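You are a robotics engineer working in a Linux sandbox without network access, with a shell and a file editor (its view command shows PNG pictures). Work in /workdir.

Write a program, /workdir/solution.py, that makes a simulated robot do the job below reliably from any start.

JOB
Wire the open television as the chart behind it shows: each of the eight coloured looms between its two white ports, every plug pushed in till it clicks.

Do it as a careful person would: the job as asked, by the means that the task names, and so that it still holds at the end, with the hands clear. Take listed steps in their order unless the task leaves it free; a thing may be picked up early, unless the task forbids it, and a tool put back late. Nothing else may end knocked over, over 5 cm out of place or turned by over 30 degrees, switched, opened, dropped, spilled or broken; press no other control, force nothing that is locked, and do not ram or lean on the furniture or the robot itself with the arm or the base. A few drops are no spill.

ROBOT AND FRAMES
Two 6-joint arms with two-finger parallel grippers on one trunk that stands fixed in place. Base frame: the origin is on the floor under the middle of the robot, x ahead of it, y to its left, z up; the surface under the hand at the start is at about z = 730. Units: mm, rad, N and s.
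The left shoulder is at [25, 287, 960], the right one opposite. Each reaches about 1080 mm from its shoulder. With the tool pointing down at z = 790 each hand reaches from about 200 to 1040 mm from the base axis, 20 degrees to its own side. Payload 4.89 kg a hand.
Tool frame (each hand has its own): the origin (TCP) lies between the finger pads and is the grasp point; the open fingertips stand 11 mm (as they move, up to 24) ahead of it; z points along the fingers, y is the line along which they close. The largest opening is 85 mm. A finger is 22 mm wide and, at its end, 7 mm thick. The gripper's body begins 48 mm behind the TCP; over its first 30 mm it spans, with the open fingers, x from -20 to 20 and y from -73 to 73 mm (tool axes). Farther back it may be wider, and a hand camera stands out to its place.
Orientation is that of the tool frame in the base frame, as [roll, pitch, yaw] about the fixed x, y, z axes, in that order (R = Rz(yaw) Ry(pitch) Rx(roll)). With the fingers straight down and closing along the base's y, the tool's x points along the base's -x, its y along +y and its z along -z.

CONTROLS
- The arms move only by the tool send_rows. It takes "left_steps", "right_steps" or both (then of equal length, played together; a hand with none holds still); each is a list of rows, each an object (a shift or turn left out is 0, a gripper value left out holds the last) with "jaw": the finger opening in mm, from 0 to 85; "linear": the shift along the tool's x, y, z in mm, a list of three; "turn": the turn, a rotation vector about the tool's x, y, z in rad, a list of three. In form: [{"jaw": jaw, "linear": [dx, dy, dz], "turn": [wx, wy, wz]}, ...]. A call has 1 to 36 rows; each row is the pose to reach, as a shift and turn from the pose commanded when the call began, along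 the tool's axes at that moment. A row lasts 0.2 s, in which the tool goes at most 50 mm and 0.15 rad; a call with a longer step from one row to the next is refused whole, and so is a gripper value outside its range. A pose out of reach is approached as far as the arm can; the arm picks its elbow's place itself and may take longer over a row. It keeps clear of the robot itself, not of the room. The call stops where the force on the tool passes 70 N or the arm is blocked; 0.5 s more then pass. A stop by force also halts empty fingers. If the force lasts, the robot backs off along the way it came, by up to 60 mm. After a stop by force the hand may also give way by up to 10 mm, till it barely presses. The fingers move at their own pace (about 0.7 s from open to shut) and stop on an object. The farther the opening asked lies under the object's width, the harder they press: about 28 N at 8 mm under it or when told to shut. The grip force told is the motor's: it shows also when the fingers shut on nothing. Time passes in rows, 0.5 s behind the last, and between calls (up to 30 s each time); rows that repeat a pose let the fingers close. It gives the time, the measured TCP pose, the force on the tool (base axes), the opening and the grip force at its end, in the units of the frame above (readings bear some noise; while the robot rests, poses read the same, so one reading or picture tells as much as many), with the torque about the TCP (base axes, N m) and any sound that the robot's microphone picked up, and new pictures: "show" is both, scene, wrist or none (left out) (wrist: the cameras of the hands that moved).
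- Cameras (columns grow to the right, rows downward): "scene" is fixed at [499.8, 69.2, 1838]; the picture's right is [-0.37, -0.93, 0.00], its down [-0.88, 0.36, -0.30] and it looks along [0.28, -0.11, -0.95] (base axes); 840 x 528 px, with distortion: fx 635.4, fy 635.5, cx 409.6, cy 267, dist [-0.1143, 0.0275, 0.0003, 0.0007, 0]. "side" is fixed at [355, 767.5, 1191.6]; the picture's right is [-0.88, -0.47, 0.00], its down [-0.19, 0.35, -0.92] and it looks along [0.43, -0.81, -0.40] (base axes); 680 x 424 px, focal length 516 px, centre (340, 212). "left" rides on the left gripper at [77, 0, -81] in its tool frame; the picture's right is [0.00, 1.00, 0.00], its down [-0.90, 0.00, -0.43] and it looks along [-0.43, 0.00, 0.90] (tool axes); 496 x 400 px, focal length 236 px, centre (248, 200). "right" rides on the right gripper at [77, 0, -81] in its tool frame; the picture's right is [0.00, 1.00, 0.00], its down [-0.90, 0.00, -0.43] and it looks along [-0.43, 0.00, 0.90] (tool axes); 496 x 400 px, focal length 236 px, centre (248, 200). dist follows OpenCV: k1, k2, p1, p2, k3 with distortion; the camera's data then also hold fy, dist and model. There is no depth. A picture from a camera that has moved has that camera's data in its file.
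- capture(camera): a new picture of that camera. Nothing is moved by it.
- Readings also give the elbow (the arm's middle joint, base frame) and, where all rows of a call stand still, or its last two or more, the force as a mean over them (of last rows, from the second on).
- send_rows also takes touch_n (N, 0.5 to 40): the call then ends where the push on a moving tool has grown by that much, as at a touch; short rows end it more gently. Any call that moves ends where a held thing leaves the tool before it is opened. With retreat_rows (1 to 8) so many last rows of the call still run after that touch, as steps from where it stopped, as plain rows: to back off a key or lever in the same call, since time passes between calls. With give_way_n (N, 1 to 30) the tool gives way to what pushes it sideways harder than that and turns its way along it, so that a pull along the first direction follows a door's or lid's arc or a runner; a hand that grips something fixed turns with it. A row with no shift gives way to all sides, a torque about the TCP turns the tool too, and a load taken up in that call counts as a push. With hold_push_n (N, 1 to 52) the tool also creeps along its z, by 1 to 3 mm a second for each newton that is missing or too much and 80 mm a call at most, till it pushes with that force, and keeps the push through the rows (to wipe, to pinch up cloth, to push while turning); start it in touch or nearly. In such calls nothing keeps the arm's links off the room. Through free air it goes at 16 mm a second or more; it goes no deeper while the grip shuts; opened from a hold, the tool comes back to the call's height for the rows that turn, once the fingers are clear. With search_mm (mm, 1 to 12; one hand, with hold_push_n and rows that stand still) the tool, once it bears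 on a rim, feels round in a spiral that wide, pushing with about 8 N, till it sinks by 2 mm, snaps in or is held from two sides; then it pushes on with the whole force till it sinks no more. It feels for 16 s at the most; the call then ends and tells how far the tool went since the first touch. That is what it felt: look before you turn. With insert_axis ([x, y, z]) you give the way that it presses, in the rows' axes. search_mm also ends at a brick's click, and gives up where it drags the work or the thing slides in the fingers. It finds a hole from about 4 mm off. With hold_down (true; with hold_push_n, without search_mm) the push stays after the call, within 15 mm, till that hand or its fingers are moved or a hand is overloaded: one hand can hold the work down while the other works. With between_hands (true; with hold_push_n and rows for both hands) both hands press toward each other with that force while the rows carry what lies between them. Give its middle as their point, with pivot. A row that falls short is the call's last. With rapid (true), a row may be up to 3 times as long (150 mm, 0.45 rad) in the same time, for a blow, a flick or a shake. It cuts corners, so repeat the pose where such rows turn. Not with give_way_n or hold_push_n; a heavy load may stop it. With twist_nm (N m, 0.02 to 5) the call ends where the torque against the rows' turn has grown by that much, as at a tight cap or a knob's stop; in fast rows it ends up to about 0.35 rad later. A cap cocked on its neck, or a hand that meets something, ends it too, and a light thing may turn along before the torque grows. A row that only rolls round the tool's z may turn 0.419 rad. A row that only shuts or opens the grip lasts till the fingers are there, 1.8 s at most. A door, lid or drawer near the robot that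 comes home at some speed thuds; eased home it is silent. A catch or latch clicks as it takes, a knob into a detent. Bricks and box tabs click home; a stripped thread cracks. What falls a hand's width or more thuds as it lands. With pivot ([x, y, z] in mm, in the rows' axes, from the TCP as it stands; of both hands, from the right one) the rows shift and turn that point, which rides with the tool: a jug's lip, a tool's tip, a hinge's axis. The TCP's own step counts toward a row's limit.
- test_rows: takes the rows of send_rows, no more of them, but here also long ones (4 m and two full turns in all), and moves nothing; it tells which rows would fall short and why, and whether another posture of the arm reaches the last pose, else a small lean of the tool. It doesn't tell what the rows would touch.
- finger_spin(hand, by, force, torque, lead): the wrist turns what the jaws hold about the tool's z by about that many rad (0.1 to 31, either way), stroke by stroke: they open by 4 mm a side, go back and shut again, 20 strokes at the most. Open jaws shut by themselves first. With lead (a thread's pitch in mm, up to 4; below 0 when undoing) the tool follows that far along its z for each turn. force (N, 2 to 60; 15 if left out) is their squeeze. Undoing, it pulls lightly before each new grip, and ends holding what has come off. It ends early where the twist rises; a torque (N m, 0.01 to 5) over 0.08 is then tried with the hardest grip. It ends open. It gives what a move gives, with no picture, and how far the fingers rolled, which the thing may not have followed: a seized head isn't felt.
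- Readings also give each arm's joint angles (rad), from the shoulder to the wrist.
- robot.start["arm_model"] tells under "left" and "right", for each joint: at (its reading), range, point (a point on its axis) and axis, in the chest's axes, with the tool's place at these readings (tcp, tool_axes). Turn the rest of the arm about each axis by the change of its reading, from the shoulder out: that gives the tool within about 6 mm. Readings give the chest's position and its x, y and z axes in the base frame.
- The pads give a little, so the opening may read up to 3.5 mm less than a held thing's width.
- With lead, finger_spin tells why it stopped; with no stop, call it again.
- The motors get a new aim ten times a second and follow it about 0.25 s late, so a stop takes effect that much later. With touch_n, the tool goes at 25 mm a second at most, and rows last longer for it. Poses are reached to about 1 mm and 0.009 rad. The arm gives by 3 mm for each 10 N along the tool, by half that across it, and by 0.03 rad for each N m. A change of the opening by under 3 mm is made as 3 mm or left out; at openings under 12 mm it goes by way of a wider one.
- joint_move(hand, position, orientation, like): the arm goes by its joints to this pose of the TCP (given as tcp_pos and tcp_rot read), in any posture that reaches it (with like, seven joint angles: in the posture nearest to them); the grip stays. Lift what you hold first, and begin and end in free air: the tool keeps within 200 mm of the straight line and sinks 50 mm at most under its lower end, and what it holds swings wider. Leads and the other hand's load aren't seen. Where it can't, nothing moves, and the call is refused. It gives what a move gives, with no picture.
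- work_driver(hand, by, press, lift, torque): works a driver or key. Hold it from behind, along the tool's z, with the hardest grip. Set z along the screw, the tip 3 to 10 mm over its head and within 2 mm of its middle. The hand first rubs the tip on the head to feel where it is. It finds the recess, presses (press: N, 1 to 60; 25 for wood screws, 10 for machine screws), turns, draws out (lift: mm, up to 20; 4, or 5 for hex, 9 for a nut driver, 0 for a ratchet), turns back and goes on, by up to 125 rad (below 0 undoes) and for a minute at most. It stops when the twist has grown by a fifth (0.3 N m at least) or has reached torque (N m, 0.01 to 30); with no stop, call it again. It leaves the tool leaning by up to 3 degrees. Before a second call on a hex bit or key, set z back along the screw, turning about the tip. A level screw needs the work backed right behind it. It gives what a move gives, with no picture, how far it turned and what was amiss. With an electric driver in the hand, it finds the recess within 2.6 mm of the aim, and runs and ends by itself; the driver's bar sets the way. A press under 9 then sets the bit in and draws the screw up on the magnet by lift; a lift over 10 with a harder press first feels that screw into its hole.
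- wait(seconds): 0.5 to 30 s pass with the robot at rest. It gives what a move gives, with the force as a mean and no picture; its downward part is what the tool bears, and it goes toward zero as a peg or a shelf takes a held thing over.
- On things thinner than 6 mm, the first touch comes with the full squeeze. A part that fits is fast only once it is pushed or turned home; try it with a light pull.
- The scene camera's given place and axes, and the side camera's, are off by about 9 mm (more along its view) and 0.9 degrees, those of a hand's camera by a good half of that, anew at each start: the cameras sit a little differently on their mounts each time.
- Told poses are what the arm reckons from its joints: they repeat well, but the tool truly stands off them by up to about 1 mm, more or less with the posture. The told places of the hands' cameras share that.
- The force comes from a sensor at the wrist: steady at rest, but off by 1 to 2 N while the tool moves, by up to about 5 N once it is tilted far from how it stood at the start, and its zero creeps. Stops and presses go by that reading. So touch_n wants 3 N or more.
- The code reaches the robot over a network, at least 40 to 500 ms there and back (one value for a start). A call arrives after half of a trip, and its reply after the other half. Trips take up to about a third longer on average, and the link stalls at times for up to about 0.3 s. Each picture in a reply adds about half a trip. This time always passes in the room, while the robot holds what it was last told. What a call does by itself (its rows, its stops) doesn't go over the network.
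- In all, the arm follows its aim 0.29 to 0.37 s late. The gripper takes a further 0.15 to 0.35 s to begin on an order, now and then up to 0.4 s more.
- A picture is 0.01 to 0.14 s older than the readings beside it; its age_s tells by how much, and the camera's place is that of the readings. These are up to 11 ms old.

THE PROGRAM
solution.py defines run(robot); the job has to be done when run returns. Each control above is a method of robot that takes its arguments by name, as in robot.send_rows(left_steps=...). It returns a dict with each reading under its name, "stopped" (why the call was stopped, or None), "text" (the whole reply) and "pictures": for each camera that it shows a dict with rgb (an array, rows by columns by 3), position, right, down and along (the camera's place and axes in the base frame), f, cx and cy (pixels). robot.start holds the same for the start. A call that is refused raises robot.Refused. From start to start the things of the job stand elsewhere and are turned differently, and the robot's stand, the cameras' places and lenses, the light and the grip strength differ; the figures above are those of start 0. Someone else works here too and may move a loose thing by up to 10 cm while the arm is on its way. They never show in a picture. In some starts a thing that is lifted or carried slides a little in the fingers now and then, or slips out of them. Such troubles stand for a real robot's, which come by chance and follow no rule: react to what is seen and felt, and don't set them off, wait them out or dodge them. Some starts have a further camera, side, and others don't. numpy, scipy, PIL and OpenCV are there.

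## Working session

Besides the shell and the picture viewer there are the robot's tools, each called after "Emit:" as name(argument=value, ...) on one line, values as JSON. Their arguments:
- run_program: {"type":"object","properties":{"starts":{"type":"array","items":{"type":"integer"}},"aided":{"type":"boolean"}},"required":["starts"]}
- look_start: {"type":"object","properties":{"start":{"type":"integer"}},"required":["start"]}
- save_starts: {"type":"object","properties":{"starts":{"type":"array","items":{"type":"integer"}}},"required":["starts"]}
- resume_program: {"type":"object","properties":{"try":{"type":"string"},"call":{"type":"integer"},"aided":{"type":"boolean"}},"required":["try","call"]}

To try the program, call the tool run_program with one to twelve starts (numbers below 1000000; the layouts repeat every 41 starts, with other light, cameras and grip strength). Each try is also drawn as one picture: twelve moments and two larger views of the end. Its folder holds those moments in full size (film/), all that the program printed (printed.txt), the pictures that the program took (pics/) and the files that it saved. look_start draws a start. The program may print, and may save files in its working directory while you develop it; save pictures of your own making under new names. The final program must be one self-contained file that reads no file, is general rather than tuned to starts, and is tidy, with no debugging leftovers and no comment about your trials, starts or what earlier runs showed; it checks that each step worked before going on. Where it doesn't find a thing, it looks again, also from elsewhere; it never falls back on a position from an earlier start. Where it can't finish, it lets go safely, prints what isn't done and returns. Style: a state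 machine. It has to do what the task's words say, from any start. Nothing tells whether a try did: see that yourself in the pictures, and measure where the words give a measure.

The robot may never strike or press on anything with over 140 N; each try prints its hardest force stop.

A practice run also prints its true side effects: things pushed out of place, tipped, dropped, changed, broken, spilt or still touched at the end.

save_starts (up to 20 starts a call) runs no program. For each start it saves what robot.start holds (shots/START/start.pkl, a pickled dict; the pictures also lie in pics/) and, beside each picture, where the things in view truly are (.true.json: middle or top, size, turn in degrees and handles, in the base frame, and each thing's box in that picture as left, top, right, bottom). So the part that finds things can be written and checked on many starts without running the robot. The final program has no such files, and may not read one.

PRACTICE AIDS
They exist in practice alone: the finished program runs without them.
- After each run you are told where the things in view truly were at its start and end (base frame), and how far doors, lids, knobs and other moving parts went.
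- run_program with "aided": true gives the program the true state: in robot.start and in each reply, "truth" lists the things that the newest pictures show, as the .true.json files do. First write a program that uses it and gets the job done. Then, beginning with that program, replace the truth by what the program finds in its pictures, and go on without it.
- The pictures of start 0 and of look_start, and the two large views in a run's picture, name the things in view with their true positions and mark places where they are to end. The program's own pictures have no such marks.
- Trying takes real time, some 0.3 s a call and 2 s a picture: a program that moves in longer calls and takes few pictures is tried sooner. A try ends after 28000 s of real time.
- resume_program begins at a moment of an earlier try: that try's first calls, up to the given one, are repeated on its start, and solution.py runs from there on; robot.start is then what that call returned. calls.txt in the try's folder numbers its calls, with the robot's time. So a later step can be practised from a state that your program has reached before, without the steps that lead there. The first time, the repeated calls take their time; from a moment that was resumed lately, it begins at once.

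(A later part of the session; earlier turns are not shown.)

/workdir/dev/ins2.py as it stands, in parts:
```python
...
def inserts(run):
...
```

```bash
cd /workdir/dev; cat tail.py; cat mk.sh lg.sh ins2.py; grep -n "INSERT\|ALIGN" ../runs/017_start38/log.txt | head -60
```

```text
# ======================= practice tail =======================
import pickle, time, traceback, copy as _copy
np.set_printoptions(suppress=True, precision=2, linewidth=200)
_LOG = open('log.txt', 'w'); _N = dict(call=0, view=0, t=0.0, state='')
def log(*a):
    print(f"[{_N['call']} {_N['t']:.0f}s]", *a, file=_LOG, flush=True)
def _rpy(T): return np.degrees(Rotation.from_matrix(T[:3, :3]).as_euler('ZYX'))
def _pose(T): return f'{T[:3,3].round(1)}{_rpy(T).round(1)}'
class _Spy:
    def __init__(s, robot): s.robot = robot; s.start = robot.start; s.Refused = robot.Refused; s.truth = []
    def send_rows(s, **k):
        _N['call'] += 1; r = s.robot.send_rows(**k); _N['t'] = r['time']; s.last = r; return r
    def capture(s, **k):
        _N['call'] += 1; r = s.robot.capture(**k); s.truth = r.get('truth', []); return r
_send, _look = Hand.send, Hand.look
def _send2(h, rows, **o):
    f0 = h.force; ok = _send(h, rows, **o); r = h.robot.last
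    if h.stopped or r.get('heard') or _N['state'] in ('INSERT', 'GRASP', 'PUT_DOWN', 'ALIGN', 'CARRY', 'RELEASE', 'TURN_OVER'):
        c = h.coordinates(h.tool)
        log('   ', h.side[0], len(rows), ' '.join(f'{k[:5]}{v}' for k, v in o.items() if k not in ('insert_axis', 'pivot')), c[:3].round(1), np.degrees(c[3:]).round(1), 'F', h.force.round(1), 'jaw', h.jaw, r.get('heard') or '', (h.stopped or '').split('): ')[-1][:50], *[l[-22:] for l in r['text'].split('\n') if 'first touch' in l])
    return ok
def _look2(h):
    v = _look(h); _N['view'] += 1
    pickle.dump(dict(side=h.side, rgb=np.uint8(v.rgb), lens=v.lens, tool=v.tool_in_base, jaw=v.jaw, truth=h.robot.truth), open('v%03d_%s.pkl' % (_N['view'], _N['state']), 'wb'))
    if _N['state'] not in ('CALIBRATE',): log('    view', _N['view'], h.side[0], v.tool[:3, 3].round())
    return v
Hand.send, Hand.look = _send2, _look2
def _wrap(name, show):
    f = globals()[name]
    def g(*a, **k):
        r = f(*a, **k); show(r, *a, **k); return r
    globals()[name] = g
def _truth(h, loom, P):
    ts = [t for t in h.robot.truth if t['name'] == loom.name + ' plug']
    if not ts: return ''
    t = min(ts, key=lambda t: norm(apply(h.base_to_tv, t['centre']) - P[:3, 3]))
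    return f"TRUE d{(apply(h.base_to_tv, t['centre']) - P[:3, 3]).round(1)} yaw{t.get('yaw', 0) + 90} tilt{t.get('tilt')}"
_wrap('measure_plug', lambda r, pics, loom, near: log('    measured', r and (_pose(r.frame), float(round(r.score, 2)), _truth(pics[0].view.hand, loom, r.frame))))
def _held(r, pics, loom, guess, slack, reaches=(), held=False):
    if held: log('    held', slack[0], difference(guess, r[0]) * (1, 1, 1, 57, 57, 57), round(r[1], 2), _truth(pics[0].view.hand, loom, r[0]))
_wrap('fit_plug', _held)
_wrap('register', lambda r, v, *a: _N['state'] == 'ALIGN' and log('    register', difference(np.eye(4), v.correction) * (1, 1, 1, 57, 57, 57), r.sought, round(r.share_met(inv(v.camera)), 2)))
_wrap('calibrate', lambda r, *a: log('    miss', round(r, 2)))
_wrap('stands_out', lambda r, pics, loom, port: log('    out', loom.name, port.name, round(r, 2)))
def _desc(p):
    if p is None: return None
    g = p.grip; c = g.hand.coordinates(g.tool); e = p.legs[-1].frames if p.legs else [g.piece] * 2
    return f"{g.loom.name} {g.hand.side[0]} {'ends' if g.by_ends else 'plug' if g.plug else 'cord'} {_pose(g.piece)} tool{np.degrees(c[3:]).round()} jaw{g.jaw:.0f} b{bite(g.plug, g.tool) if g.plug else 0:.2f} gc{g.cost:.1f} -> {p.port.name if p.port else np.r_[e[-1][:2,3],np.degrees(yaw_of(e[-1]))].round()} lay{np.degrees(yaw_of(e[1])):.0f} c{p.cost:.1f}"
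_Spy.__reduce__ = lambda s: (dict, ())
def _snapshot(w, state):
    L = w.layout
    d = dict(hands=[{k: v for k, v in vars(h).items() if k not in ('robot', 'surroundings')} for h in w.hands], hand=w.hands.index(w.hand), labels=np.int8(L.labels),
             seated=[(i, j) for i, l in enumerate(LOOMS) for j, p in enumerate(l.ports) if p in L.seated], plugs=[(LOOMS.index(p.loom), p.frame, p.score) for p in L.plugs],
             plain={k: _copy.deepcopy(v) for k, v in vars(w).items() if isinstance(v, (int, float, list, bool)) and k not in ('hands', 'failures')},
             failures=[(LOOMS.index(g.loom), g.piece, g.tool) for g in w.failures],
             counters={k: {LOOMS.index(l): n for l, n in v.items()} for k, v in vars(w).items() if isinstance(v, Counter)}, state=state.name, n=dict(_N))
    import zlib
    open('s%04d_%s.pk' % (_N['call'], state.name), 'wb').write(zlib.compress(pickle.dumps(d)))
def _restore(path, robot):
    import zlib
    d = pickle.loads(zlib.decompress(open(path, 'rb').read())); w = Wiring.__new__(Wiring); w.hands = []
    for v in d['hands']:
        h = Hand.__new__(Hand); vars(h).update(v); h.robot = robot; h.surroundings = Obstacles(Layout()); w.hands.append(h)
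    w.hand = w.hands[d['hand']]; L = w.layout = Layout(); L.labels = d['labels'].astype(int)
    L.seated = {LOOMS[i].ports[j] for i, j in d['seated']}; L.plugs = [Plug(LOOMS[i], f, s) for i, f, s in d['plugs']]
    w.plan_made = w.holding = None; vars(w).update(d['plain']); w.failures = [Grip(None, LOOMS[i], None, p, t, 0, 0) for i, p, t in d.get('failures', [])]
    for k, v in d['counters'].items(): setattr(w, k, Counter({LOOMS[i]: n for i, n in v.items()}))
    _N.update(d['n']); return w, State[d['state']]
RESUME = None; STOP = lambda w, state: False; HOOK = None
def run(robot):
    robot = _Spy(robot); t0 = time.time(); cpu = time.process_time(); notes = []
    w, state = _restore(RESUME, robot) if RESUME else (Wiring(robot), State.FIND_SET)
    try:
        while state and not STOP(w, state):
            if state in (State.SURVEY, State.PLAN, State.VERIFY): _snapshot(w, state)
            _N['state'] = state.name; log(state.name, len(w.layout.seated), w.stale if state is State.SURVEY else '')
            new = (HOOK and HOOK(w, state)) or w.step(state)
            if state is State.CALIBRATE: pickle.dump((w.hands[0].base_to_tv, [(h.mount, h.gain) for h in w.hands]), open('cal.pkl', 'wb'))
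            if state is State.SURVEY: log('    plugs', ' '.join(f'{p.loom.name}{p.frame[:2,3].round()}{p.score:.1f}' for p in w.layout.plugs))
            if state in (State.PLAN, State.INSPECT) and new in (State.INSPECT, State.GRASP): log('    plan', _desc(w.plan_made))
            usual = dict(FIND_SET='CALIBRATE', CALIBRATE='SURVEY', SURVEY='PLAN', PLAN='INSPECT VERIFY', INSPECT='GRASP', GRASP='CARRY', CARRY='ALIGN', ALIGN='INSERT', INSERT='RELEASE', PUT_DOWN='RELEASE', TURN_OVER='RELEASE', RELEASE='SURVEY', VERIFY='FINISH')
            if state is State.CARRY and new is State.RELEASE and not w.plan_made.port and w.plan_made.grip.holds():
                notes.append(f"{_N['call']}:shift({w.plan_made.grip.loom.name})"); log('!!', notes[-1])
            elif new and new.name not in usual.get(state.name, new.name):
                notes.append(f"{_N['call']}:{state.name}>{new.name}({w.plan_made.grip.loom.name if w.plan_made else ''})"); log('!!', notes[-1])
            state = new
    except Exception:
        log(traceback.format_exc()); print(traceback.format_exc()[-900:])
    s = f"seated {len(w.layout.seated)} sim {_N['t']:.0f}s real {time.time()-t0:.0f}s cpu {time.process_time()-cpu:.0f}s " + ' '.join(notes)
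    log('END', s); print(s[:900])
#!/bin/bash
# mk.sh [extra python lines]
cd /workdir; cat dev/parts/p?.py dev/tail.py > solution.py; [ -n "$1" ] && echo "$1" >> solution.py
python -c "import ast;ast.parse(open('solution.py').read())"
#!/bin/bash
# lg.sh run start a b
awk -F'[][ ]' -v a=$3 -v b=$4 '$2>=a && $2<=b' /workdir/runs/$(printf %03d $1)_start$2/log.txt | sed -e 's/  */ /g' -e 's/\[ /[/g' -e 's/ \]/]/g' | cut -c1-${5:-200}
import re,glob,sys,numpy as np
from collections import Counter
def inserts(run):
  for d in sorted(glob.glob(f'/workdir/runs/{run:03d}_*')):
    L=[re.sub(r'\s+',' ',l.strip()).replace('[ ','[').replace(' ]',']') for l in open(d+'/log.txt')]; st=''; cur=None; prev=None; n=0; held=[]
    for l in L:
        m=re.match(r'\[(\d+) (\d+)s\] (.*)',l)
        if not m: continue
        c,t,b=m.groups()
        if re.match(r'[A-Z_]+ \d',b):
            if st=='INSERT': cur['ok']=b.startswith('RELEASE'); yield cur
            st=b.split()[0]
            if st=='GRASP': n=0
            if st=='ALIGN': held=[]
            if st=='INSERT': cur=dict(st=int(d.split('start')[1]),call=int(c),n=n,plan=plan,moves=[],p0=prev,held=held,view=view,reg=reg); n+=1
        if b.startswith('view'): view=int(b.split()[1])
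        if b.startswith('register'): reg=np.array(re.search(r'\[(.*?)\]',b).group(1).split(),float)
        if b.startswith('held'):
            x=re.findall(r'\[(.*?)\]',b); held.append((np.array(x[0].split(),float),float(b.split(']')[1].split()[0]),np.array(x[1].split(),float) if len(x)>1 else None,re.search(r'tilt(\S+)',b).group(1) if len(x)>1 else None))
        if b.startswith('plan'):
            w=b.split(); plan=f"{w[1]} {w[2]} "+re.search(r'tool(\[.*?\])',b).group(1)+re.search(r' b(\S+)',b).group(1)+' '+re.search(r'-> (.*?) lay',b).group(1)
        m=re.match(r'([lr]) \d+ (.*?)\[(.*?)\] \[(.*?)\] F \[(.*?)\]',b)
        if m:
            p=np.array(m.group(3).split(),float); F=np.array(m.group(5).split(),float)
            if st=='INSERT': cur['moves'].append((m.group(2),p,F,'snap' in b,b))
            prev=p
if __name__=='__main__':
    R=list(inserts(int(sys.argv[1])))
    print(Counter((r['n'],'straight' if r['moves'][0][3] else 'search' if r['ok'] else 'fail') for r in R))
    for kind in (True,False):
        A=[]
        for r in R:
            if r['n']==0 and r['moves'][0][3]==kind:
                dp=r['moves'][0][1]-r['p0']; ax=np.abs(dp[:2]).argmax(); F=r['moves'][0][2]; A.append((abs(dp[ax]),dp[1-ax],dp[2],abs(F[ax]),F[1-ax],F[2]))
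        print(kind,len(A),np.mean(A,0).round(1),np.std(A,0).round(1),np.histogram(np.array(A)[:,0],range(0,15))[0])
32:[50 118s] ALIGN 0 
39:[53 121s] INSERT 0 
66:[75 176s] ALIGN 1 
73:[78 180s] INSERT 1 
123:[113 279s] ALIGN 2 
130:[116 282s] INSERT 2 
158:[136 332s] ALIGN 3 
165:[139 335s] INSERT 3 
193:[158 394s] ALIGN 4 
200:[161 397s] INSERT 4 
227:[182 450s] ALIGN 5 
234:[185 453s] INSERT 5 
261:[204 510s] ALIGN 6 
268:[207 513s] INSERT 6 
295:[226 553s] ALIGN 7 
302:[229 556s] INSERT 7 
329:[247 612s] ALIGN 8 
336:[250 615s] INSERT 8 
363:[272 671s] ALIGN 9 
370:[275 674s] INSERT 9 
420:[317 789s] ALIGN 10 
427:[320 792s] INSERT 10 
434:[326 821s] !! 326:INSERT>ALIGN(red)
435:[326 821s] ALIGN 10 
442:[329 824s] INSERT 10 
449:[335 853s] !! 335:INSERT>ALIGN(red)
450:[335 853s] ALIGN 10 
457:[338 856s] INSERT 10 
509:[375 959s] ALIGN 11 
516:[378 963s] INSERT 11 
544:[397 1026s] ALIGN 12 
551:[400 1029s] INSERT 12 
578:[420 1075s] ALIGN 13 
585:[423 1078s] INSERT 13 
613:[442 1139s] ALIGN 14 
620:[445 1143s] INSERT 14 
647:[465 1191s] ALIGN 15 
654:[468 1194s] INSERT 15 
687:[487 1230s] END seated 16 sim 1230s real 1416s cpu 75s 93:shift(purple) 291:shift(red) 326:INSERT>ALIGN(red) 335:INSERT>ALIGN(red) 359:shift(red)
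```

```bash
cd /workdir/dev; ./lg.sh 17 38 280 345 220
```

```text
[280 688s] view 81 r [0. -1. 889.]
[280 688s] plugs orange[-42. -386.]1.8 orange[128. -467.]1.7 red[39. 251.]1.8 red[-149. 246.]1.7 blue[116. -287.]1.4 blue[-70. -265.]1.2
[280 688s] PLAN 10 
[280 688s] plan red l cord [-91. 256.5 732.][-168.7 0. 0.] tool[-169. -0. 0.] jaw13 b0.00 gc0.7 -> [-91. 292. -169.] lay-169 c6.0
[280 688s] INSPECT 10 
[284 700s] view 82 l [-163. 244. 791.]
[286 702s] view 83 l [-58. 266. 800.]
[286 702s] plan red l cord [-91. 256.3 732.][-169.1 0. 0.] tool[-169. -0. 0.] jaw13 b0.00 gc0.7 -> [-91. 291. -169.] lay-169 c6.0
[286 702s] GRASP 10 
[287 706s] l 3 [-91. 256.1 795.] [-169.1 -0. 0.2] F [0.3 -0.7 0.] jaw 12.7 
[288 708s] l 3 touch6 [-91.1 256.8 764.4] [-169.1 0.1 -0.3] F [-1.3 -0.6 0.1] jaw 12.7 
[289 709s] l 2 touch4 [-91.2 255.9 754.3] [-169.1 0.1 0.1] F [-0. 0.3 1.1] jaw 12.7 
[290 711s] l 4 [-91.2 255.9 754.4] [-169.1 0.1 0.1] F [-0. 0.1 0.3] jaw 2.5 
[290 711s] CARRY 10 
[291 716s] l 8 touch9 [-91. 291. 755.6] [-169.1 0.1 0.1] F [-0.8 0.2 -0.2] jaw 2.5 
[291 716s] !! 291:shift(red)
[291 716s] RELEASE 10 
[292 718s] l 4 [-91. 291. 755.6] [-169.1 0.1 0.1] F [-0.8 0.3 -0.2] jaw 12.4 
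[293 719s] l 3 [-90.9 291.1 800.6] [-169.1 0.1 0.1] F [-0.5 -0.2 -0.5] jaw 12.4 
[293 719s] SURVEY 10 ['pan', 'left']
[297 730s] view 84 r [-0. 0. 889.]
[300 738s] view 85 l [20. 410. 881.]
[302 741s] view 86 l [20. 291. 880.]
[302 741s] plugs orange[-42. -386.]1.8 orange[128. -467.]1.7 blue[116. -287.]1.4 blue[-70. -265.]1.2 red[-148. 289.]1.7 red[39. 268.]1.7
[302 741s] PLAN 10 
[302 741s] plan red r plug [-148.4 289.3 735.][175.5 0. 0.] tool[175. -19. 0.] jaw35 b0.52 gc0.6 -> MAIN lay-34 c6.1
[302 741s] INSPECT 10 
[306 752s] view 87 r [-244. 293. 793.]
[308 754s] view 88 r [-146. 286. 795.]
[308 754s] measured ('[-148.8 289.5 734.6][175.5 -0.1 -0.2]', 1.79, 'TRUE d[-0.3 -0.5 0.4] yaw175.0 tilt90')
[308 754s] plan red r plug [-148.8 289.5 734.6][175.5 -0.1 0.] tool[176. -19. 0.] jaw35 b0.48 gc0.7 -> MAIN lay-34 c6.2
[308 754s] GRASP 10 
[309 757s] r 2 [-145.1 289.9 798.] [175.4 -18.9 -0.1] F [1.3 -0.8 0.2] jaw 34.7 
[310 759s] r 2 touch6 [-144.8 289.3 766.9] [175.7 -18.6 0.] F [1.3 -1.3 0.] jaw 34.7 
[311 760s] r 2 touch4 [-144.6 289.2 757.] [175.7 -18.6 0.] F [0.9 -1.1 0.6] jaw 34.7 
[312 762s] r 4 [-144.6 289.2 757.1] [175.7 -18.6 0.] F [1.3 -1.1 0.5] jaw 22.0 
[313 762s] view 89 r [-145. 289. 757.]
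[313 762s] held 0.5 [0.26 -0.15 -0.31 0.02 0.62 -0.23] 0.71 TRUE d[-0.1 -0.6 0.7] yaw176.0 tilt90
[313 762s] held 3 [0.63 -0.13 -1.13 0.41 0.17 -0.14] 0.69 TRUE d[0.3 -0.6 1.5] yaw176.0 tilt90
[313 762s] CARRY 10 
[314 766s] r 11 [-36.6 276.5 918.2] [174. -22.9 -3.9] F [1.2 -1.7 -0.5] jaw 22.0 
[315 772s] r 26 [-84.2 65.5 998.2] [14. -15.9 3.2] F [-1.5 0.3 0.] jaw 22.0 
[316 775s] r 9 [-27.5 44.8 998.8] [-32.5 -14.2 4.3] F [-0.5 0.5 -0.1] jaw 22.0 
[317 789s] r 26 touch9 [107.1 -52.2 810.1] [-89.6 -18.2 0.2] F [0.7 -0.3 0.] jaw 22.0 
[317 789s] ALIGN 10 
[318 789s] view 90 r [107. -52. 810.]
[318 789s] held 0.5 [0.06 -0.01 -0.01 0.03 -1.03 1.32] 0.71 TRUE d[0.1 -0. 0.3] yaw-89.0 tilt90
[318 789s] held 3 [0.72 0.11 -1.02 0.07 -3.69 1.01] 0.79 TRUE d[-0.1 0.6 1.3] yaw-89.0 tilt90
[318 789s] register [0.23 0.17 -0.24 0.14 0.09 -0.08] 59 1.0
[319 791s] r 2 touch6 [107.3 -54.9 795.7] [-91.4 -19. -0.1] F [0.8 -0.3 -0.5] jaw 22.0 
[320 792s] r 2 [107. -56.9 795.7] [-91.4 -19. -0.1] F [1. 0.2 -0.5] jaw 22.0 
[320 792s] INSERT 10 
[321 798s] r 24 touch22 [106.7 -62.3 796.2] [-90.6 -20.3 0.5] F [2.9 20. -1.4] jaw 22.0 
[322 815s] r 3 hold_22 searc2.5 [108.3 -61.1 795.1] [-92. -17.7 -2.8] F [0.2 6.2 -3.] jaw 22.0 ouch: [1.8, 1.2, -1.0]
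[323 816s] r 4 touch40 [107.7 -61.1 795.4] [-91.7 -18.5 -0.9] F [7.1 -7.5 -3.3] jaw 22.0 
[324 818s] r 4 touch40 [105. -48.3 796.9] [-91. -19.2 0.1] F [0.7 -0.2 -0.1] jaw 22.0 
[325 820s] r 3 touch40 [107.7 -53.6 795.9] [-91.5 -19.2 0.1] F [0.6 0. -0.7] jaw 22.0 
[326 821s] r 2 touch20 [106.9 -53.9 809.4] [-91. -19.2 0.1] F [0.7 -0.5 -0.6] jaw 22.0 
[326 821s] !! 326:INSERT>ALIGN(red)
[326 821s] ALIGN 10 
[327 821s] view 91 r [107. -54. 809.]
[327 821s] held 0.5 [0.71 -0.19 -0.37 0.42 2.05 -1.14] 0.81 TRUE d[0.5 0.8 1.2] yaw269.0 tilt85
[327 821s] held 3 [0.99 -0.09 -1.06 1.58 2.26 -1.04] 0.81 TRUE d[0.3 1.1 1.8] yaw269.0 tilt85
[327 821s] register [0.38 0.3 -0.65 -0.01 0.03 -0.07] 48 1.0
[328 823s] r 2 touch6 [107.1 -53.5 795.1] [-90.2 -17.1 -0.3] F [0.7 -0.2 0.] jaw 22.0 
[329 824s] r 2 [106.4 -55.6 793.9] [-90.2 -17.1 -0.3] F [1. -0.1 -0.8] jaw 22.0 
[329 824s] INSERT 10 
[330 830s] r 24 touch26 [107. -61.5 795.4] [-89.8 -17.9 -0.1] F [6. 20.7 -0.8] jaw 22.0 
[331 847s] r 3 hold_26 searc4 [108.4 -60.3 793.] [-91.3 -15.5 -2.1] F [-1.2 6.2 0.4] jaw 22.0 ouch: [1.3, 1.2, -2.3]
[332 848s] r 4 touch40 [107.6 -59.8 793.4] [-90.4 -16.2 -0.9] F [6.8 -8.3 -2.8] jaw 22.0 
[333 850s] r 4 touch40 [104.4 -48.3 795.8] [-90.2 -17.3 -0.6] F [1.2 -1. -0.2] jaw 22.0 
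[334 852s] r 3 touch40 [107.5 -52.5 794.3] [-90.2 -16.8 -0.4] F [0.7 0.6 -0.2] jaw 22.0 
[335 853s] r 2 touch20 [107.2 -51.3 808.9] [-90.2 -16.8 -0.4] F [0.8 0.1 -0.9] jaw 22.0 
[335 853s] !! 335:INSERT>ALIGN(red)
[335 853s] ALIGN 10 
[336 853s] view 92 r [107. -51. 809.]
[336 853s] held 0.5 [0.8 -0.2 -0.25 0.05 2.62 -0.53] 0.93 TRUE d[0.1 1.5 2.4] yaw269.0 tilt85
[336 853s] held 3 [0.94 -0.16 -0.6 0.37 3.51 -0.47] 0.92 TRUE d[0.1 1.6 2.8] yaw269.0 tilt85
[336 853s] register [-0.13 0.09 -0.1 0.09 0.01 -0.04] 39 0.97
[337 855s] r 2 touch6 [106.7 -52.6 793.8] [-90.3 -14.6 -0.5] F [0.2 -0.5 0.] jaw 22.0 
[338 856s] r 2 [107.4 -54.4 793.8] [-89.7 -14.6 -0.5] F [0.7 0.3 -0.4] jaw 22.0 
[338 856s] INSERT 10 
[339 862s] r 23 touch34 [106.7 -59.1 793.5] [-89.1 -15.2 -0.2] F [6.6 20.5 -3.3] jaw 22.0 
[340 870s] r 3 hold_34 searc4 [107.4 -62. 791.5] [-90.6 -8.6 -0.6] F [-0.1 2.2 -1.] jaw 22.0 snap it sank and bears again, or is held from two sides uch: [0.7, -3.0, -2.1]
[340 870s] RELEASE 11 
[341 872s] r 4 [107.7 -63.1 791.6] [-90.6 -8.6 -0.6] F [0.3 0.2 -0.9] jaw 27.6 
[342 874s] r 3 [104.2 -63.2 836.5] [-90.6 -8.6 -0.6] F [0.3 0.1 -0.3] jaw 27.6 
[342 874s] SURVEY 11 ['pan', 'left']
[344 877s] view 93 r [-0. 1. 890.]
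```

```bash
cd /workdir/dev; cat parts/p5.py parts/p6.py
```

```text
# ------------------------------------------------------- seeing the plugs

STRIP_FROM, STRIP_TO = -2.45, 2.9
BEVEL = 0.2


def plug_boxes(loom):
    """The low and high corners of a plug's body and of its nose."""
    half = loom.width / 2
    return np.array([[(PLUG_REAR, -half, -PLUG_HALF), (PLUG_SHOULDER, half, PLUG_HALF)],
                     [(PLUG_SHOULDER, 1.5 - half, -NOSE_HALF),
                      (PLUG_NOSE, half - 1.5, NOSE_HALF)]])


def crossings(points, eye, box):
    """Whether each point's line of sight meets a box before or behind it."""
    sight = points - eye + 1e-6
    near, far = (box[0] + 0.05 - eye) / sight, (box[1] - 0.05 - eye) / sight
    enter = np.minimum(near, far).max(axis=1)
    meets = enter < np.maximum(near, far).min(axis=1)
    return meets & (enter < 1), meets & (enter >= 1)


def plug_edges(loom, eye, with_strips):
    """A plug's edges as they show from an eye, given in the plug's frame,
    and which of their points are in sight."""
    edges, axes = Edges(), np.eye(3)
    boxes = plug_boxes(loom) + [[[BEVEL], [-BEVEL]], [[0], [0]]]
    for box, (i, j, k) in itertools.product(boxes, ((0, 1, 2), (1, 2, 0), (2, 0, 1))):
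        for high_j, high_k in itertools.product((0, 1), (0, 1)):
            start = box[0].copy()
            start[[j, k]] = box[high_j, j], box[high_k, k]
            end = start + axes[i] * (box[1, i] - box[0, i])
            faces = axes[[j, k]] * [[2 * high_j - 1], [2 * high_k - 1]]
            facing = faces @ (eye - start) / norm(eye - start)
            if facing.max() > 0 and not 0 < facing.min() < 0.2:
                edges.add(start + axes[i], end - axes[i], -faces[facing.argmin()],
                          ANY if facing.min() > 0 else OUTLINE, spacing=1.2)
    top = np.sign(eye[2]) * PLUG_HALF
    pitch = loom.width / (loom.pins + 1)
    for y in (np.arange(loom.pins) - (loom.pins - 1) / 2) * pitch:
        if with_strips:
            for x in (STRIP_FROM, STRIP_TO):
                edges.add((x, y - 0.1, top), (x, y + 0.1, top), axes[0], ANY)
    edges.close()
    visible = np.ones(len(edges.points), bool)
    for box in boxes:
        before, behind = crossings(edges.points, eye, box)
        visible &= ~before
        edges.kind[behind] = ANY
    x, y, z = edges.points.T
    wires = (x < PLUG_REAR + 0.5) & (np.abs(y) < loom.width / 2 - 1.5) & (z * top < 0)
    return edges, visible & ~wires


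def match_plug(colours, loom, plug, reach, held=False):
    view = colours.view
    eye = apply(inv(plug), view.camera[:3, 3])
    edges, visible = plug_edges(loom, eye, norm(eye) < 210 and reach <= 2)
    if not held:
        visible &= view.shows(apply(plug, edges.points))
    return match_edges(view, edges, visible, inv(view.camera) @ plug, reach,
                       colours.likeness(loom))


def fit_plug(pictures, loom, guess, slack, reaches=(3, 2, 1.5, 1.5), held=False):
    """Refine a plug's frame in one or more pictures.  Also gives the share
    of its edges that were met."""
    plug = guess
    for reach in reaches:
        found = [(match_plug(colours, loom, plug, reach, held),
                  inv(colours.view.camera)) for colours in pictures]
        plug = guess @ nudge(solve_step(
            lambda step: np.concatenate([matches.misses(camera @ guess @ nudge(step))
                                         for matches, camera in found]),
            slack, scale=reach / 2.5))
    met = sum(matches.share_met(camera @ plug) * matches.sought
              for matches, camera in found)
    return plug, met / max(sum(matches.sought for matches, _ in found), 40)


def plug_evidence(colours, loom):
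    """An image: +1 for the loom, -1 for anything else, 0 where hidden."""
    own = np.uint8(colours.likeness(loom) > 0.45)
    own = cv2.morphologyEx(own, cv2.MORPH_CLOSE, np.ones((5, 5), np.uint8))
    evidence = np.float32(own) * 2 - 1
    evidence[colours.floor == HIDDEN] *= 0.3
    evidence[colours.view.clear == 0] = 0
    return evidence


def plug_pattern(view, loom, plug, corner, size):
    """How a plug, the wires behind it and the ground around it would count."""
    body, nose = (box_corners(*box.T) for box in plug_boxes(loom))
    half = loom.width / 2
    around = box_corners((PLUG_REAR - 3, PLUG_NOSE + 7), (-half - 3, half + 3), (-5, 5))
    wake = box_corners((PLUG_REAR - 9, PLUG_REAR), (1 - half, half - 1), (-5, 3))
    wires = np.vstack([box_corners((PLUG_REAR,), (3 - half, half - 3), (0, 2)),
                       box_corners((PLUG_REAR - 9,), (-1, 1), (-1, 1))])
    strips = box_corners((STRIP_FROM - 0.5, STRIP_TO + 0.5), (1 - half, half - 1), (PLUG_HALF,))
    pattern = np.zeros((size, size), np.float32)
    for corners, value in ((around, -0.7), (wake, 0), (wires, 0.7), (nose, 1), (body, 1),
                           (strips, 0)):
        outline = view.project(apply(plug, corners)) - corner
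        cv2.fillConvexPoly(pattern, cv2.convexHull(np.int32(outline * 8)), value, shift=3)
    return pattern


def cord_behind(colours, loom, plug):
    """How much more of the loom's colour trails behind a plug than ahead."""
    radius, angle = np.mgrid[17:36:3.0, -0.5:0.51:0.04]
    fan = np.dstack([radius * np.cos(angle), radius * np.sin(angle), 0 * angle - 2])
    behind, ahead = (
        np.minimum(colours.view.read(colours.likeness(loom), apply(plug, fan * (way, 1, 1)))
                   .max(axis=1), 0.5).mean() for way in (-1, 1))
    return 2 * (behind - ahead)


def seek_plug(colours, loom, spot, evidence, radius=9.0):
    """The best frame for a plug that lies near a spot, and how well its
    outline agrees with the picture."""
    view = colours.view
    middle = np.array([spot[0], spot[1], floor_height(*spot[:2]) + PLUG_HALF])
    scale, centre = view.scale(middle), view.project(middle)
    half, play = int(34 * scale), int(radius * scale)
    size = 2 * half + 1
    area = cv2.warpAffine(evidence, np.c_[np.eye(2), half + play - centre],
                          (size + 2 * play,) * 2)
    trials = []
    for yaw in np.radians(np.arange(0, 360, 10)):
        pattern = plug_pattern(view, loom, frame(middle, yaw), centre - half, size)
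        scores = cv2.matchTemplate(area, pattern, cv2.TM_CCORR) / np.abs(pattern).sum()
        _, score, _, place = cv2.minMaxLoc(scores)
        plug = frame(view.locate(*(centre + place - play), middle[2]), yaw)
        trials.append((score + 0.2 * cord_behind(colours, loom, plug), plug, score))
    return max(trials, key=lambda trial: trial[0])[1:]


def colour_agrees(view, loom, plug):
    """Whether the plain part of a plug's top has this loom's colour."""
    patch = box_corners((-10.5, -8, -5.5), (-3, 0, 3), (np.sign(plug[2, 2]) * PLUG_HALF,))
    if abs(roll_of(plug)) > np.pi / 4:
        patch = box_corners((-9, -4, 1), (np.sign(plug[2, 1]) * loom.width / 2,), (-2, 0, 2))
    seen = np.median(view.read(view.rgb, apply(plug, patch)), axis=0) * view.hand.gain

    def unlikeness(other):
        colours = np.add(other.colour, np.linspace(0, SHEENS[1], 4)[:, None])
        tint = np.arcsinh(chroma(seen) / 0.6) - np.arcsinh(chroma(colours) / 0.6)
        light = 0.5 * np.log((seen.sum() + 1) / colours.sum(axis=1))
        return norm(np.c_[tint, light], axis=1).min()

    return unlikeness(loom) < min(map(unlikeness, LOOMS)) + 0.08


def plug_corners(loom, plug, margin=0.0):
    half = loom.width / 2 + margin
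    return apply(plug, box_corners((PLUG_REAR - margin, PLUG_NOSE + margin),
                                   (-half, half), (-PLUG_HALF, PLUG_HALF)))


def in_sight(view, loom, plug, margin):
    return (view.shows(plug_corners(loom, plug, margin)).all()
            and view.scale(plug[:3, 3]) > COARSEST_SCALE)


@dataclass(eq=False)
class Plug:
    """A loose plug, as last seen."""
    loom: Loom
    frame: np.ndarray
    score: float


def plug_candidates(colours, loom, taken):
    """What could be plugs of a loom, apart from those at the frames that are
    taken.  A plug is thicker than its cord."""
    view, evidence = colours.view, plug_evidence(colours, loom)
    thickness = cv2.distanceTransform(np.uint8(evidence > 0), cv2.DIST_L2, 5) / colours.scale
    thickness[(colours.floor == HIDDEN) | (colours.scale < COARSEST_SCALE)] = 0
    for _ in range(5):
        _, peak, _, pixel = cv2.minMaxLoc(thickness)
        if peak < 3.4:
            break
        spot, scale = colours.spots[pixel[::-1]], colours.scale[pixel[::-1]]
        cv2.circle(thickness, pixel, int(15 * scale), 0, -1)
        if any(distance(frame(spot), other) < 22 for other in taken):
            continue
        guess, score = seek_plug(colours, loom, spot, evidence, 11)
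        if score > 0.28:
            plug, met = fit_plug([colours], loom, guess, [2, 2, 0.1, 1e-3, 1e-3, 0.1], (2, 1.5))
            if score + met > 0.65 and colour_agrees(view, loom, plug):
                yield Plug(loom, plug, score + met)


def find_plugs(colours, looms, taken):
    """The plugs that a picture shows whole, the clearest first."""
    found = []
    candidates = [plug for loom in looms for plug in plug_candidates(colours, loom, taken)]
    for plug in sorted(candidates, key=lambda plug: -plug.score):
        if all(distance(plug.frame, other.frame) > (24 if other.loom is plug.loom else 11)
               for other in found):
            found.append(plug)
    return [plug for plug in found if in_sight(colours.view, plug.loom, plug.frame, 2)]


def measure_plug(pictures, loom, near):
    """A plug's place and tilt from two close pictures; None if it is gone."""
    found = [seek_plug(colours, loom, near[:3, 3], plug_evidence(colours, loom), 14)
             for colours in pictures]
    if min(score for _, score in found) < 0.3:
        return None
    eyes = [colours.view.camera[:3, 3] for colours in pictures]
    rays = [(plug[:3, 3] - eye) / norm(plug[:3, 3] - eye)
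            for (plug, _), eye in zip(found, eyes)]
    across = [np.eye(3) - np.outer(ray, ray) for ray in rays]
    middle = np.linalg.solve(sum(across), sum(a @ eye for a, eye in zip(across, eyes)))
    best, score = max(found, key=lambda entry: entry[1])

    def fit(guess):
        return fit_plug(pictures, loom, guess, [3, 3, 1.5, 0.15, 0.1, 0.15])

    fits = [fit(best)] + [fit(frame(middle, yaw_of(best), pitch)) for pitch in (0, -0.2, 0.2)]
    if max(met for _, met in fits) < 0.75:
        for tilts in itertools.product((-0.3, 0, 0.3), (-0.6, -0.2, 0, 0.2, 0.6),
                                       (0, -0.45, 0.45, -1.1, 1.1, np.pi / 2)):
            plug, met = fit(frame(middle, yaw_of(best) + tilts[0], *tilts[1:]))
            fits.append((plug, met - 0.1))
    plug, met = max(fits, key=lambda entry: entry[1])
    if met < 0.3 or not colour_agrees(pictures[-1].view, loom, plug):
        return None
    return Plug(loom, plug, score + met)



def stands_out(pictures, loom, port):
    """How far a plug stands out of its port; infinite if it is not there."""
    seat, results = port.seat(), []
    for colours in pictures:
        if in_sight(colours.view, loom, seat, 0) and colours.view.scale(seat[:3, 3]) > 1.05:
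            plug, met = fit_plug([colours], loom, seat, [3, 0.4, 0.2, 0.02, 0.02, 0.05],
                                 (6, 4, 2, 1.5))
            there = met > 0.2 and colour_agrees(colours.view, loom, plug)
            results.append(-difference(seat, plug)[0] if there else np.inf)
    return min(results, default=0.0)


# -------------------------------------------------------------- the layout

CELL = 1.5


class Layout:
    """What is known of the looms: the ports that are filled, the loose plugs,
    a map of the colours on the floor, and the cords traced on that map."""

    def __init__(self):
        x, y = np.mgrid[BENCH_AREA[0]:BENCH_AREA[1]:CELL,
                        BENCH_AREA[2]:BENCH_AREA[3]:CELL]
        self.points = np.dstack([x, y, floor_height(x, y) + CORD / 2])
        self.floor = np.where(within(CASE, x, y), ON_PAN, ON_BENCH)
        self.bare = (within(PAN_AREA, x, y) | ~within(CASE, x, y))
        self.bare &= within(BENCH_AREA, x, y, -CELL)
        for rectangle, _, _ in SOLIDS:
            self.bare &= ~within(rectangle, x, y)
        self.labels = np.full(x.shape, UNSEEN)
        self.seated, self.plugs, self.cords = set(), [], {}

    def cells(self, points):
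        index = np.rint((np.asarray(points)[..., :2] - self.points[0, 0, :2]) / CELL)
        index = np.clip(index, 0, np.subtract(self.labels.shape, 1)).astype(int)
        return index[..., 0], index[..., 1]

    def seats(self, loom):
        return [port.seat() for port in loom.ports if port in self.seated]

    def open_ports(self, loom):
        return [port for port in loom.ports if port not in self.seated]

    def loose(self, loom):
        return [plug for plug in self.plugs if plug.loom is loom]

    def ends(self, loom):
        return self.seats(loom) + [plug.frame for plug in self.loose(loom)]

    def add(self, plug):
        """A new sighting replaces older ones at that place, and the poorest
        if the loom would have more than two plugs."""
        rivals = [old for old in self.loose(plug.loom)
                  if distance(old.frame, plug.frame) > 24]
        rivals = sorted([plug, *rivals], key=lambda rival: -rival.score)
        self.plugs = [old for old in self.plugs if old.loom is not plug.loom]
        self.plugs += rivals[:len(self.open_ports(plug.loom))]

    def forget(self, loom):
        self.plugs = [plug for plug in self.plugs if plug.loom is not loom]
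        self.labels[self.labels == LOOMS.index(loom)] = UNSEEN

    def supposing(self, plug):
        """The layout as it would be if this were its loom's one loose plug."""
        other = copy(self)
        other.plugs = [old for old in self.plugs if old.loom is not plug.loom] + [plug]
        other.cords = {loom: cord for loom, cord in self.cords.items() if loom is not plug.loom}
        return other

    def update(self, colours):
        view = colours.view
        floor, labels = (view.read(np.int16(image), self.points, cv2.INTER_NEAREST)
                         for image in (colours.floor, colours.labels))
        seen = (floor == self.floor) & (view.scale(self.points) > COARSEST_SCALE)
        self.labels[seen] = labels[seen]
        self.plugs = [plug for plug in self.plugs
                      if not in_sight(view, plug.loom, plug.frame, 5)]
        for plug in find_plugs(colours, filter(self.open_ports, LOOMS),
                               [port.seat() for port in self.seated]):
            self.add(plug)

    def trace_cords(self):
        self.cords = {loom: self.trace(loom) for loom in LOOMS if self.ends(loom)}

    def trace(self, loom):
        """The points of a cord from its first known end to the other, or as
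        far as it can be followed."""
        own = self.labels == LOOMS.index(loom)
        middle = np.minimum(ndimage.gaussian_filter(np.float32(own), 0.8) / 0.8, 1)
        toll = (1 + (1 - middle) * np.where(self.labels == NO_LOOM, 9, 3)).ravel()
        width = own.shape[1]
        steps = {1: 1.0, width - 1: 1.41, width: 1.0, width + 1: 1.41}
        graph = sparse.diags([(toll[:-k] + toll[k:]) * length * CELL / 2
                              for k, length in steps.items()], list(steps), format="csr")
        roots = [np.ravel_multi_index(self.cells(apply(end, (PLUG_REAR - 2, 0, 0))), own.shape)
                 for end in self.ends(loom)]
        costs, previous = dijkstra(graph, False, roots[0], True, limit=5 * loom.span)
        points = self.points.reshape(-1, 3)
        if len(roots) > 1 and np.isfinite(costs[roots[1]]):
            path = [roots[1]]
        else:
            gain = norm(points - points[roots[0]], axis=1) - 0.3 * costs
            path = [gain.argmax()]
        while previous[path[-1]] >= 0:
            path.append(previous[path[-1]])
        return ndimage.gaussian_filter1d(points[path[::-1]], 2, axis=0, mode="nearest")

    def outline(self, loom):
        """Points along a loom's cord and over its plugs."""
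        x, y = np.mgrid[PLUG_REAR:PLUG_NOSE:2.0, 2 - loom.width / 2:loom.width / 2 - 1:2.0]
        face = np.dstack([x, y, 0 * x]).reshape(-1, 3)
        return np.vstack([self.cords.get(loom, np.empty((0, 3))),
                          *[apply(end, face) for end in self.ends(loom)]])

    def covering(self, upper, lower):
        """The point at which one loom lies on another, if it does.  Where
        two looms meet, the upper one's colour shows."""
        one, other = self.outline(upper), self.outline(lower)
        meet = cdist(one[:, :2], other[:, :2]) < 2
        points = np.vstack([one[meet.any(axis=1)], other[meet.any(axis=0)]])
        above, below = (self.labels[self.cells(points)] == LOOMS.index(loom)
                        for loom in (upper, lower))
        return points[above].mean(axis=0) if above.sum() > 1.5 * below.sum() + 1 else None

    def covers(self, loom):
        """The unwired looms that lie on this one, and where they do."""
        points = {other: self.covering(other, loom) for other in LOOMS
                  if other is not loom and self.open_ports(other)}
        return {other: point for other, point in points.items() if point is not None}

    def room(self, loom):
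        """Two maps of distances: to the nearest solid thing or plug of
        another loom, and to the nearest cord of another loom."""
        plugs, cords = np.ones((2, *self.labels.shape), bool)
        for other in LOOMS:
            for end in self.seats(other) if other is loom else self.ends(other):
                plugs[self.cells(plug_corners(other, end))] = False
            if other is not loom and other in self.cords:
                cords[self.cells(self.cords[other])] = False
        return [CELL * cv2.distanceTransform(np.uint8(free), cv2.DIST_L2, 5)
                for free in (plugs & self.bare, cords)]
```

```bash
cd /workdir/dev; python ins2.py 16; python - <<'E'
from ins2 import *
for r in inserts(17):
    m=r['moves'][0]; dp=m[1]-r['p0']; ax=np.abs(dp[:2]).argmax()
    print(r['call'], r['n'], r['plan'], round(abs(dp[ax]),1), m[2], m[3], r['ok'], m[4].split('jaw')[1][:70])
E
```

```text
Counter({(0, 'search'): 90, (0, 'straight'): 43, (0, 'fail'): 30, (1, 'straight'): 18, (1, 'search'): 8, (1, 'fail'): 2, (2, 'straight'): 2})
True 43 [ 8.8  0.1  0.2  5.1 -0.  -0.3] [0.5 0.5 0.4 5.3 1.3 1. ] [ 0  0  0  0  0  0  0  2 28 12  1  0  0  0]
False 120 [ 4.6 -0.   0.1  1.4 -0.  -0.3] [1.4 0.5 0.4 0.9 0.7 1.1] [ 2  5 10 19 29 34 19  2  0  0  0  0  0  0]
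53 0 green l [-18. -1. 0.]0.62 SPK L 9.2 [19.6 -2.  -4.2] True True  12.7 snap
78 0 green r [-108. -0. 0.]0.70 MAIN 8.7 [-19.5  -2.5   3.5] True True  13.3 snap
116 0 purple r [-43. 6. -0.]0.54 KEYS 2.3 [ 4.1  1.3 -2.4] False True  13.3 the force on the tool changed by as much as was as
139 0 purple r [83. -14. -0.]0.70 MAIN 8.6 [-19.    0.7   2.2] True True  13.3 snap
161 0 brown l [19. 1. 0.]rown POWER 9.0 [-20.3   1.    3.1] True True  16.7 snap
185 0 brown l [-59. 0. 0.]rown SWITCH 9.4 [17.9 -1.2 -1.3] True True  17.1 snap
207 0 yellow r [-7. 2. 0.]0.62 SPK R 9.2 [18.5  1.9 -1.9] True True  12.7 snap
229 0 yellow r [39. 0. 0.]0.78 MAIN 8.8 [-21.2  -0.8   3.4] True True  12.7 snap
250 0 pink l [-149. -2. 0.]0.70 LIGHT 9.5 [15.9 -1.1 -1.4] True True  16.7 snap
275 0 pink r [-27. -0. 0.]0.70 POWER 8.1 [ -2.8 -17.    3.2] True True  17.1 snap
320 0 red r [176. -19. 0.]0.48 MAIN 5.4 [ 2.9 20.  -1.4] False False  22.0
329 1 red r [176. -19. 0.]0.48 MAIN 5.9 [ 6.  20.7 -0.8] False False  22.0
338 2 red r [176. -19. 0.]0.48 MAIN 4.7 [ 6.6 20.5 -3.3] False True  22.0
378 0 red l [140. -40. 0.]0.43 POWER 8.4 [  2.  -11.6  -0.1] True True  22.0 snap
400 0 orange r [154. -0. 0.]0.70 MAIN 8.0 [ 1.  15.8  0.7] True True  17.1 snap
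423 0 orange l [137. -21. 0.]0.34 POWER 5.0 [-1.3 -2.8  1.2] False True  17.1 the force on the tool changed by as much as was as
445 0 blue r [-7. 1. -0.]lue MAIN 8.3 [ 0.7 13.9 -1.3] True True  22.0 snap
468 0 blue l [-60. 1. -0.]lue PANEL 9.4 [15.1 -2.  -3.1] True True  22.0 snap
```

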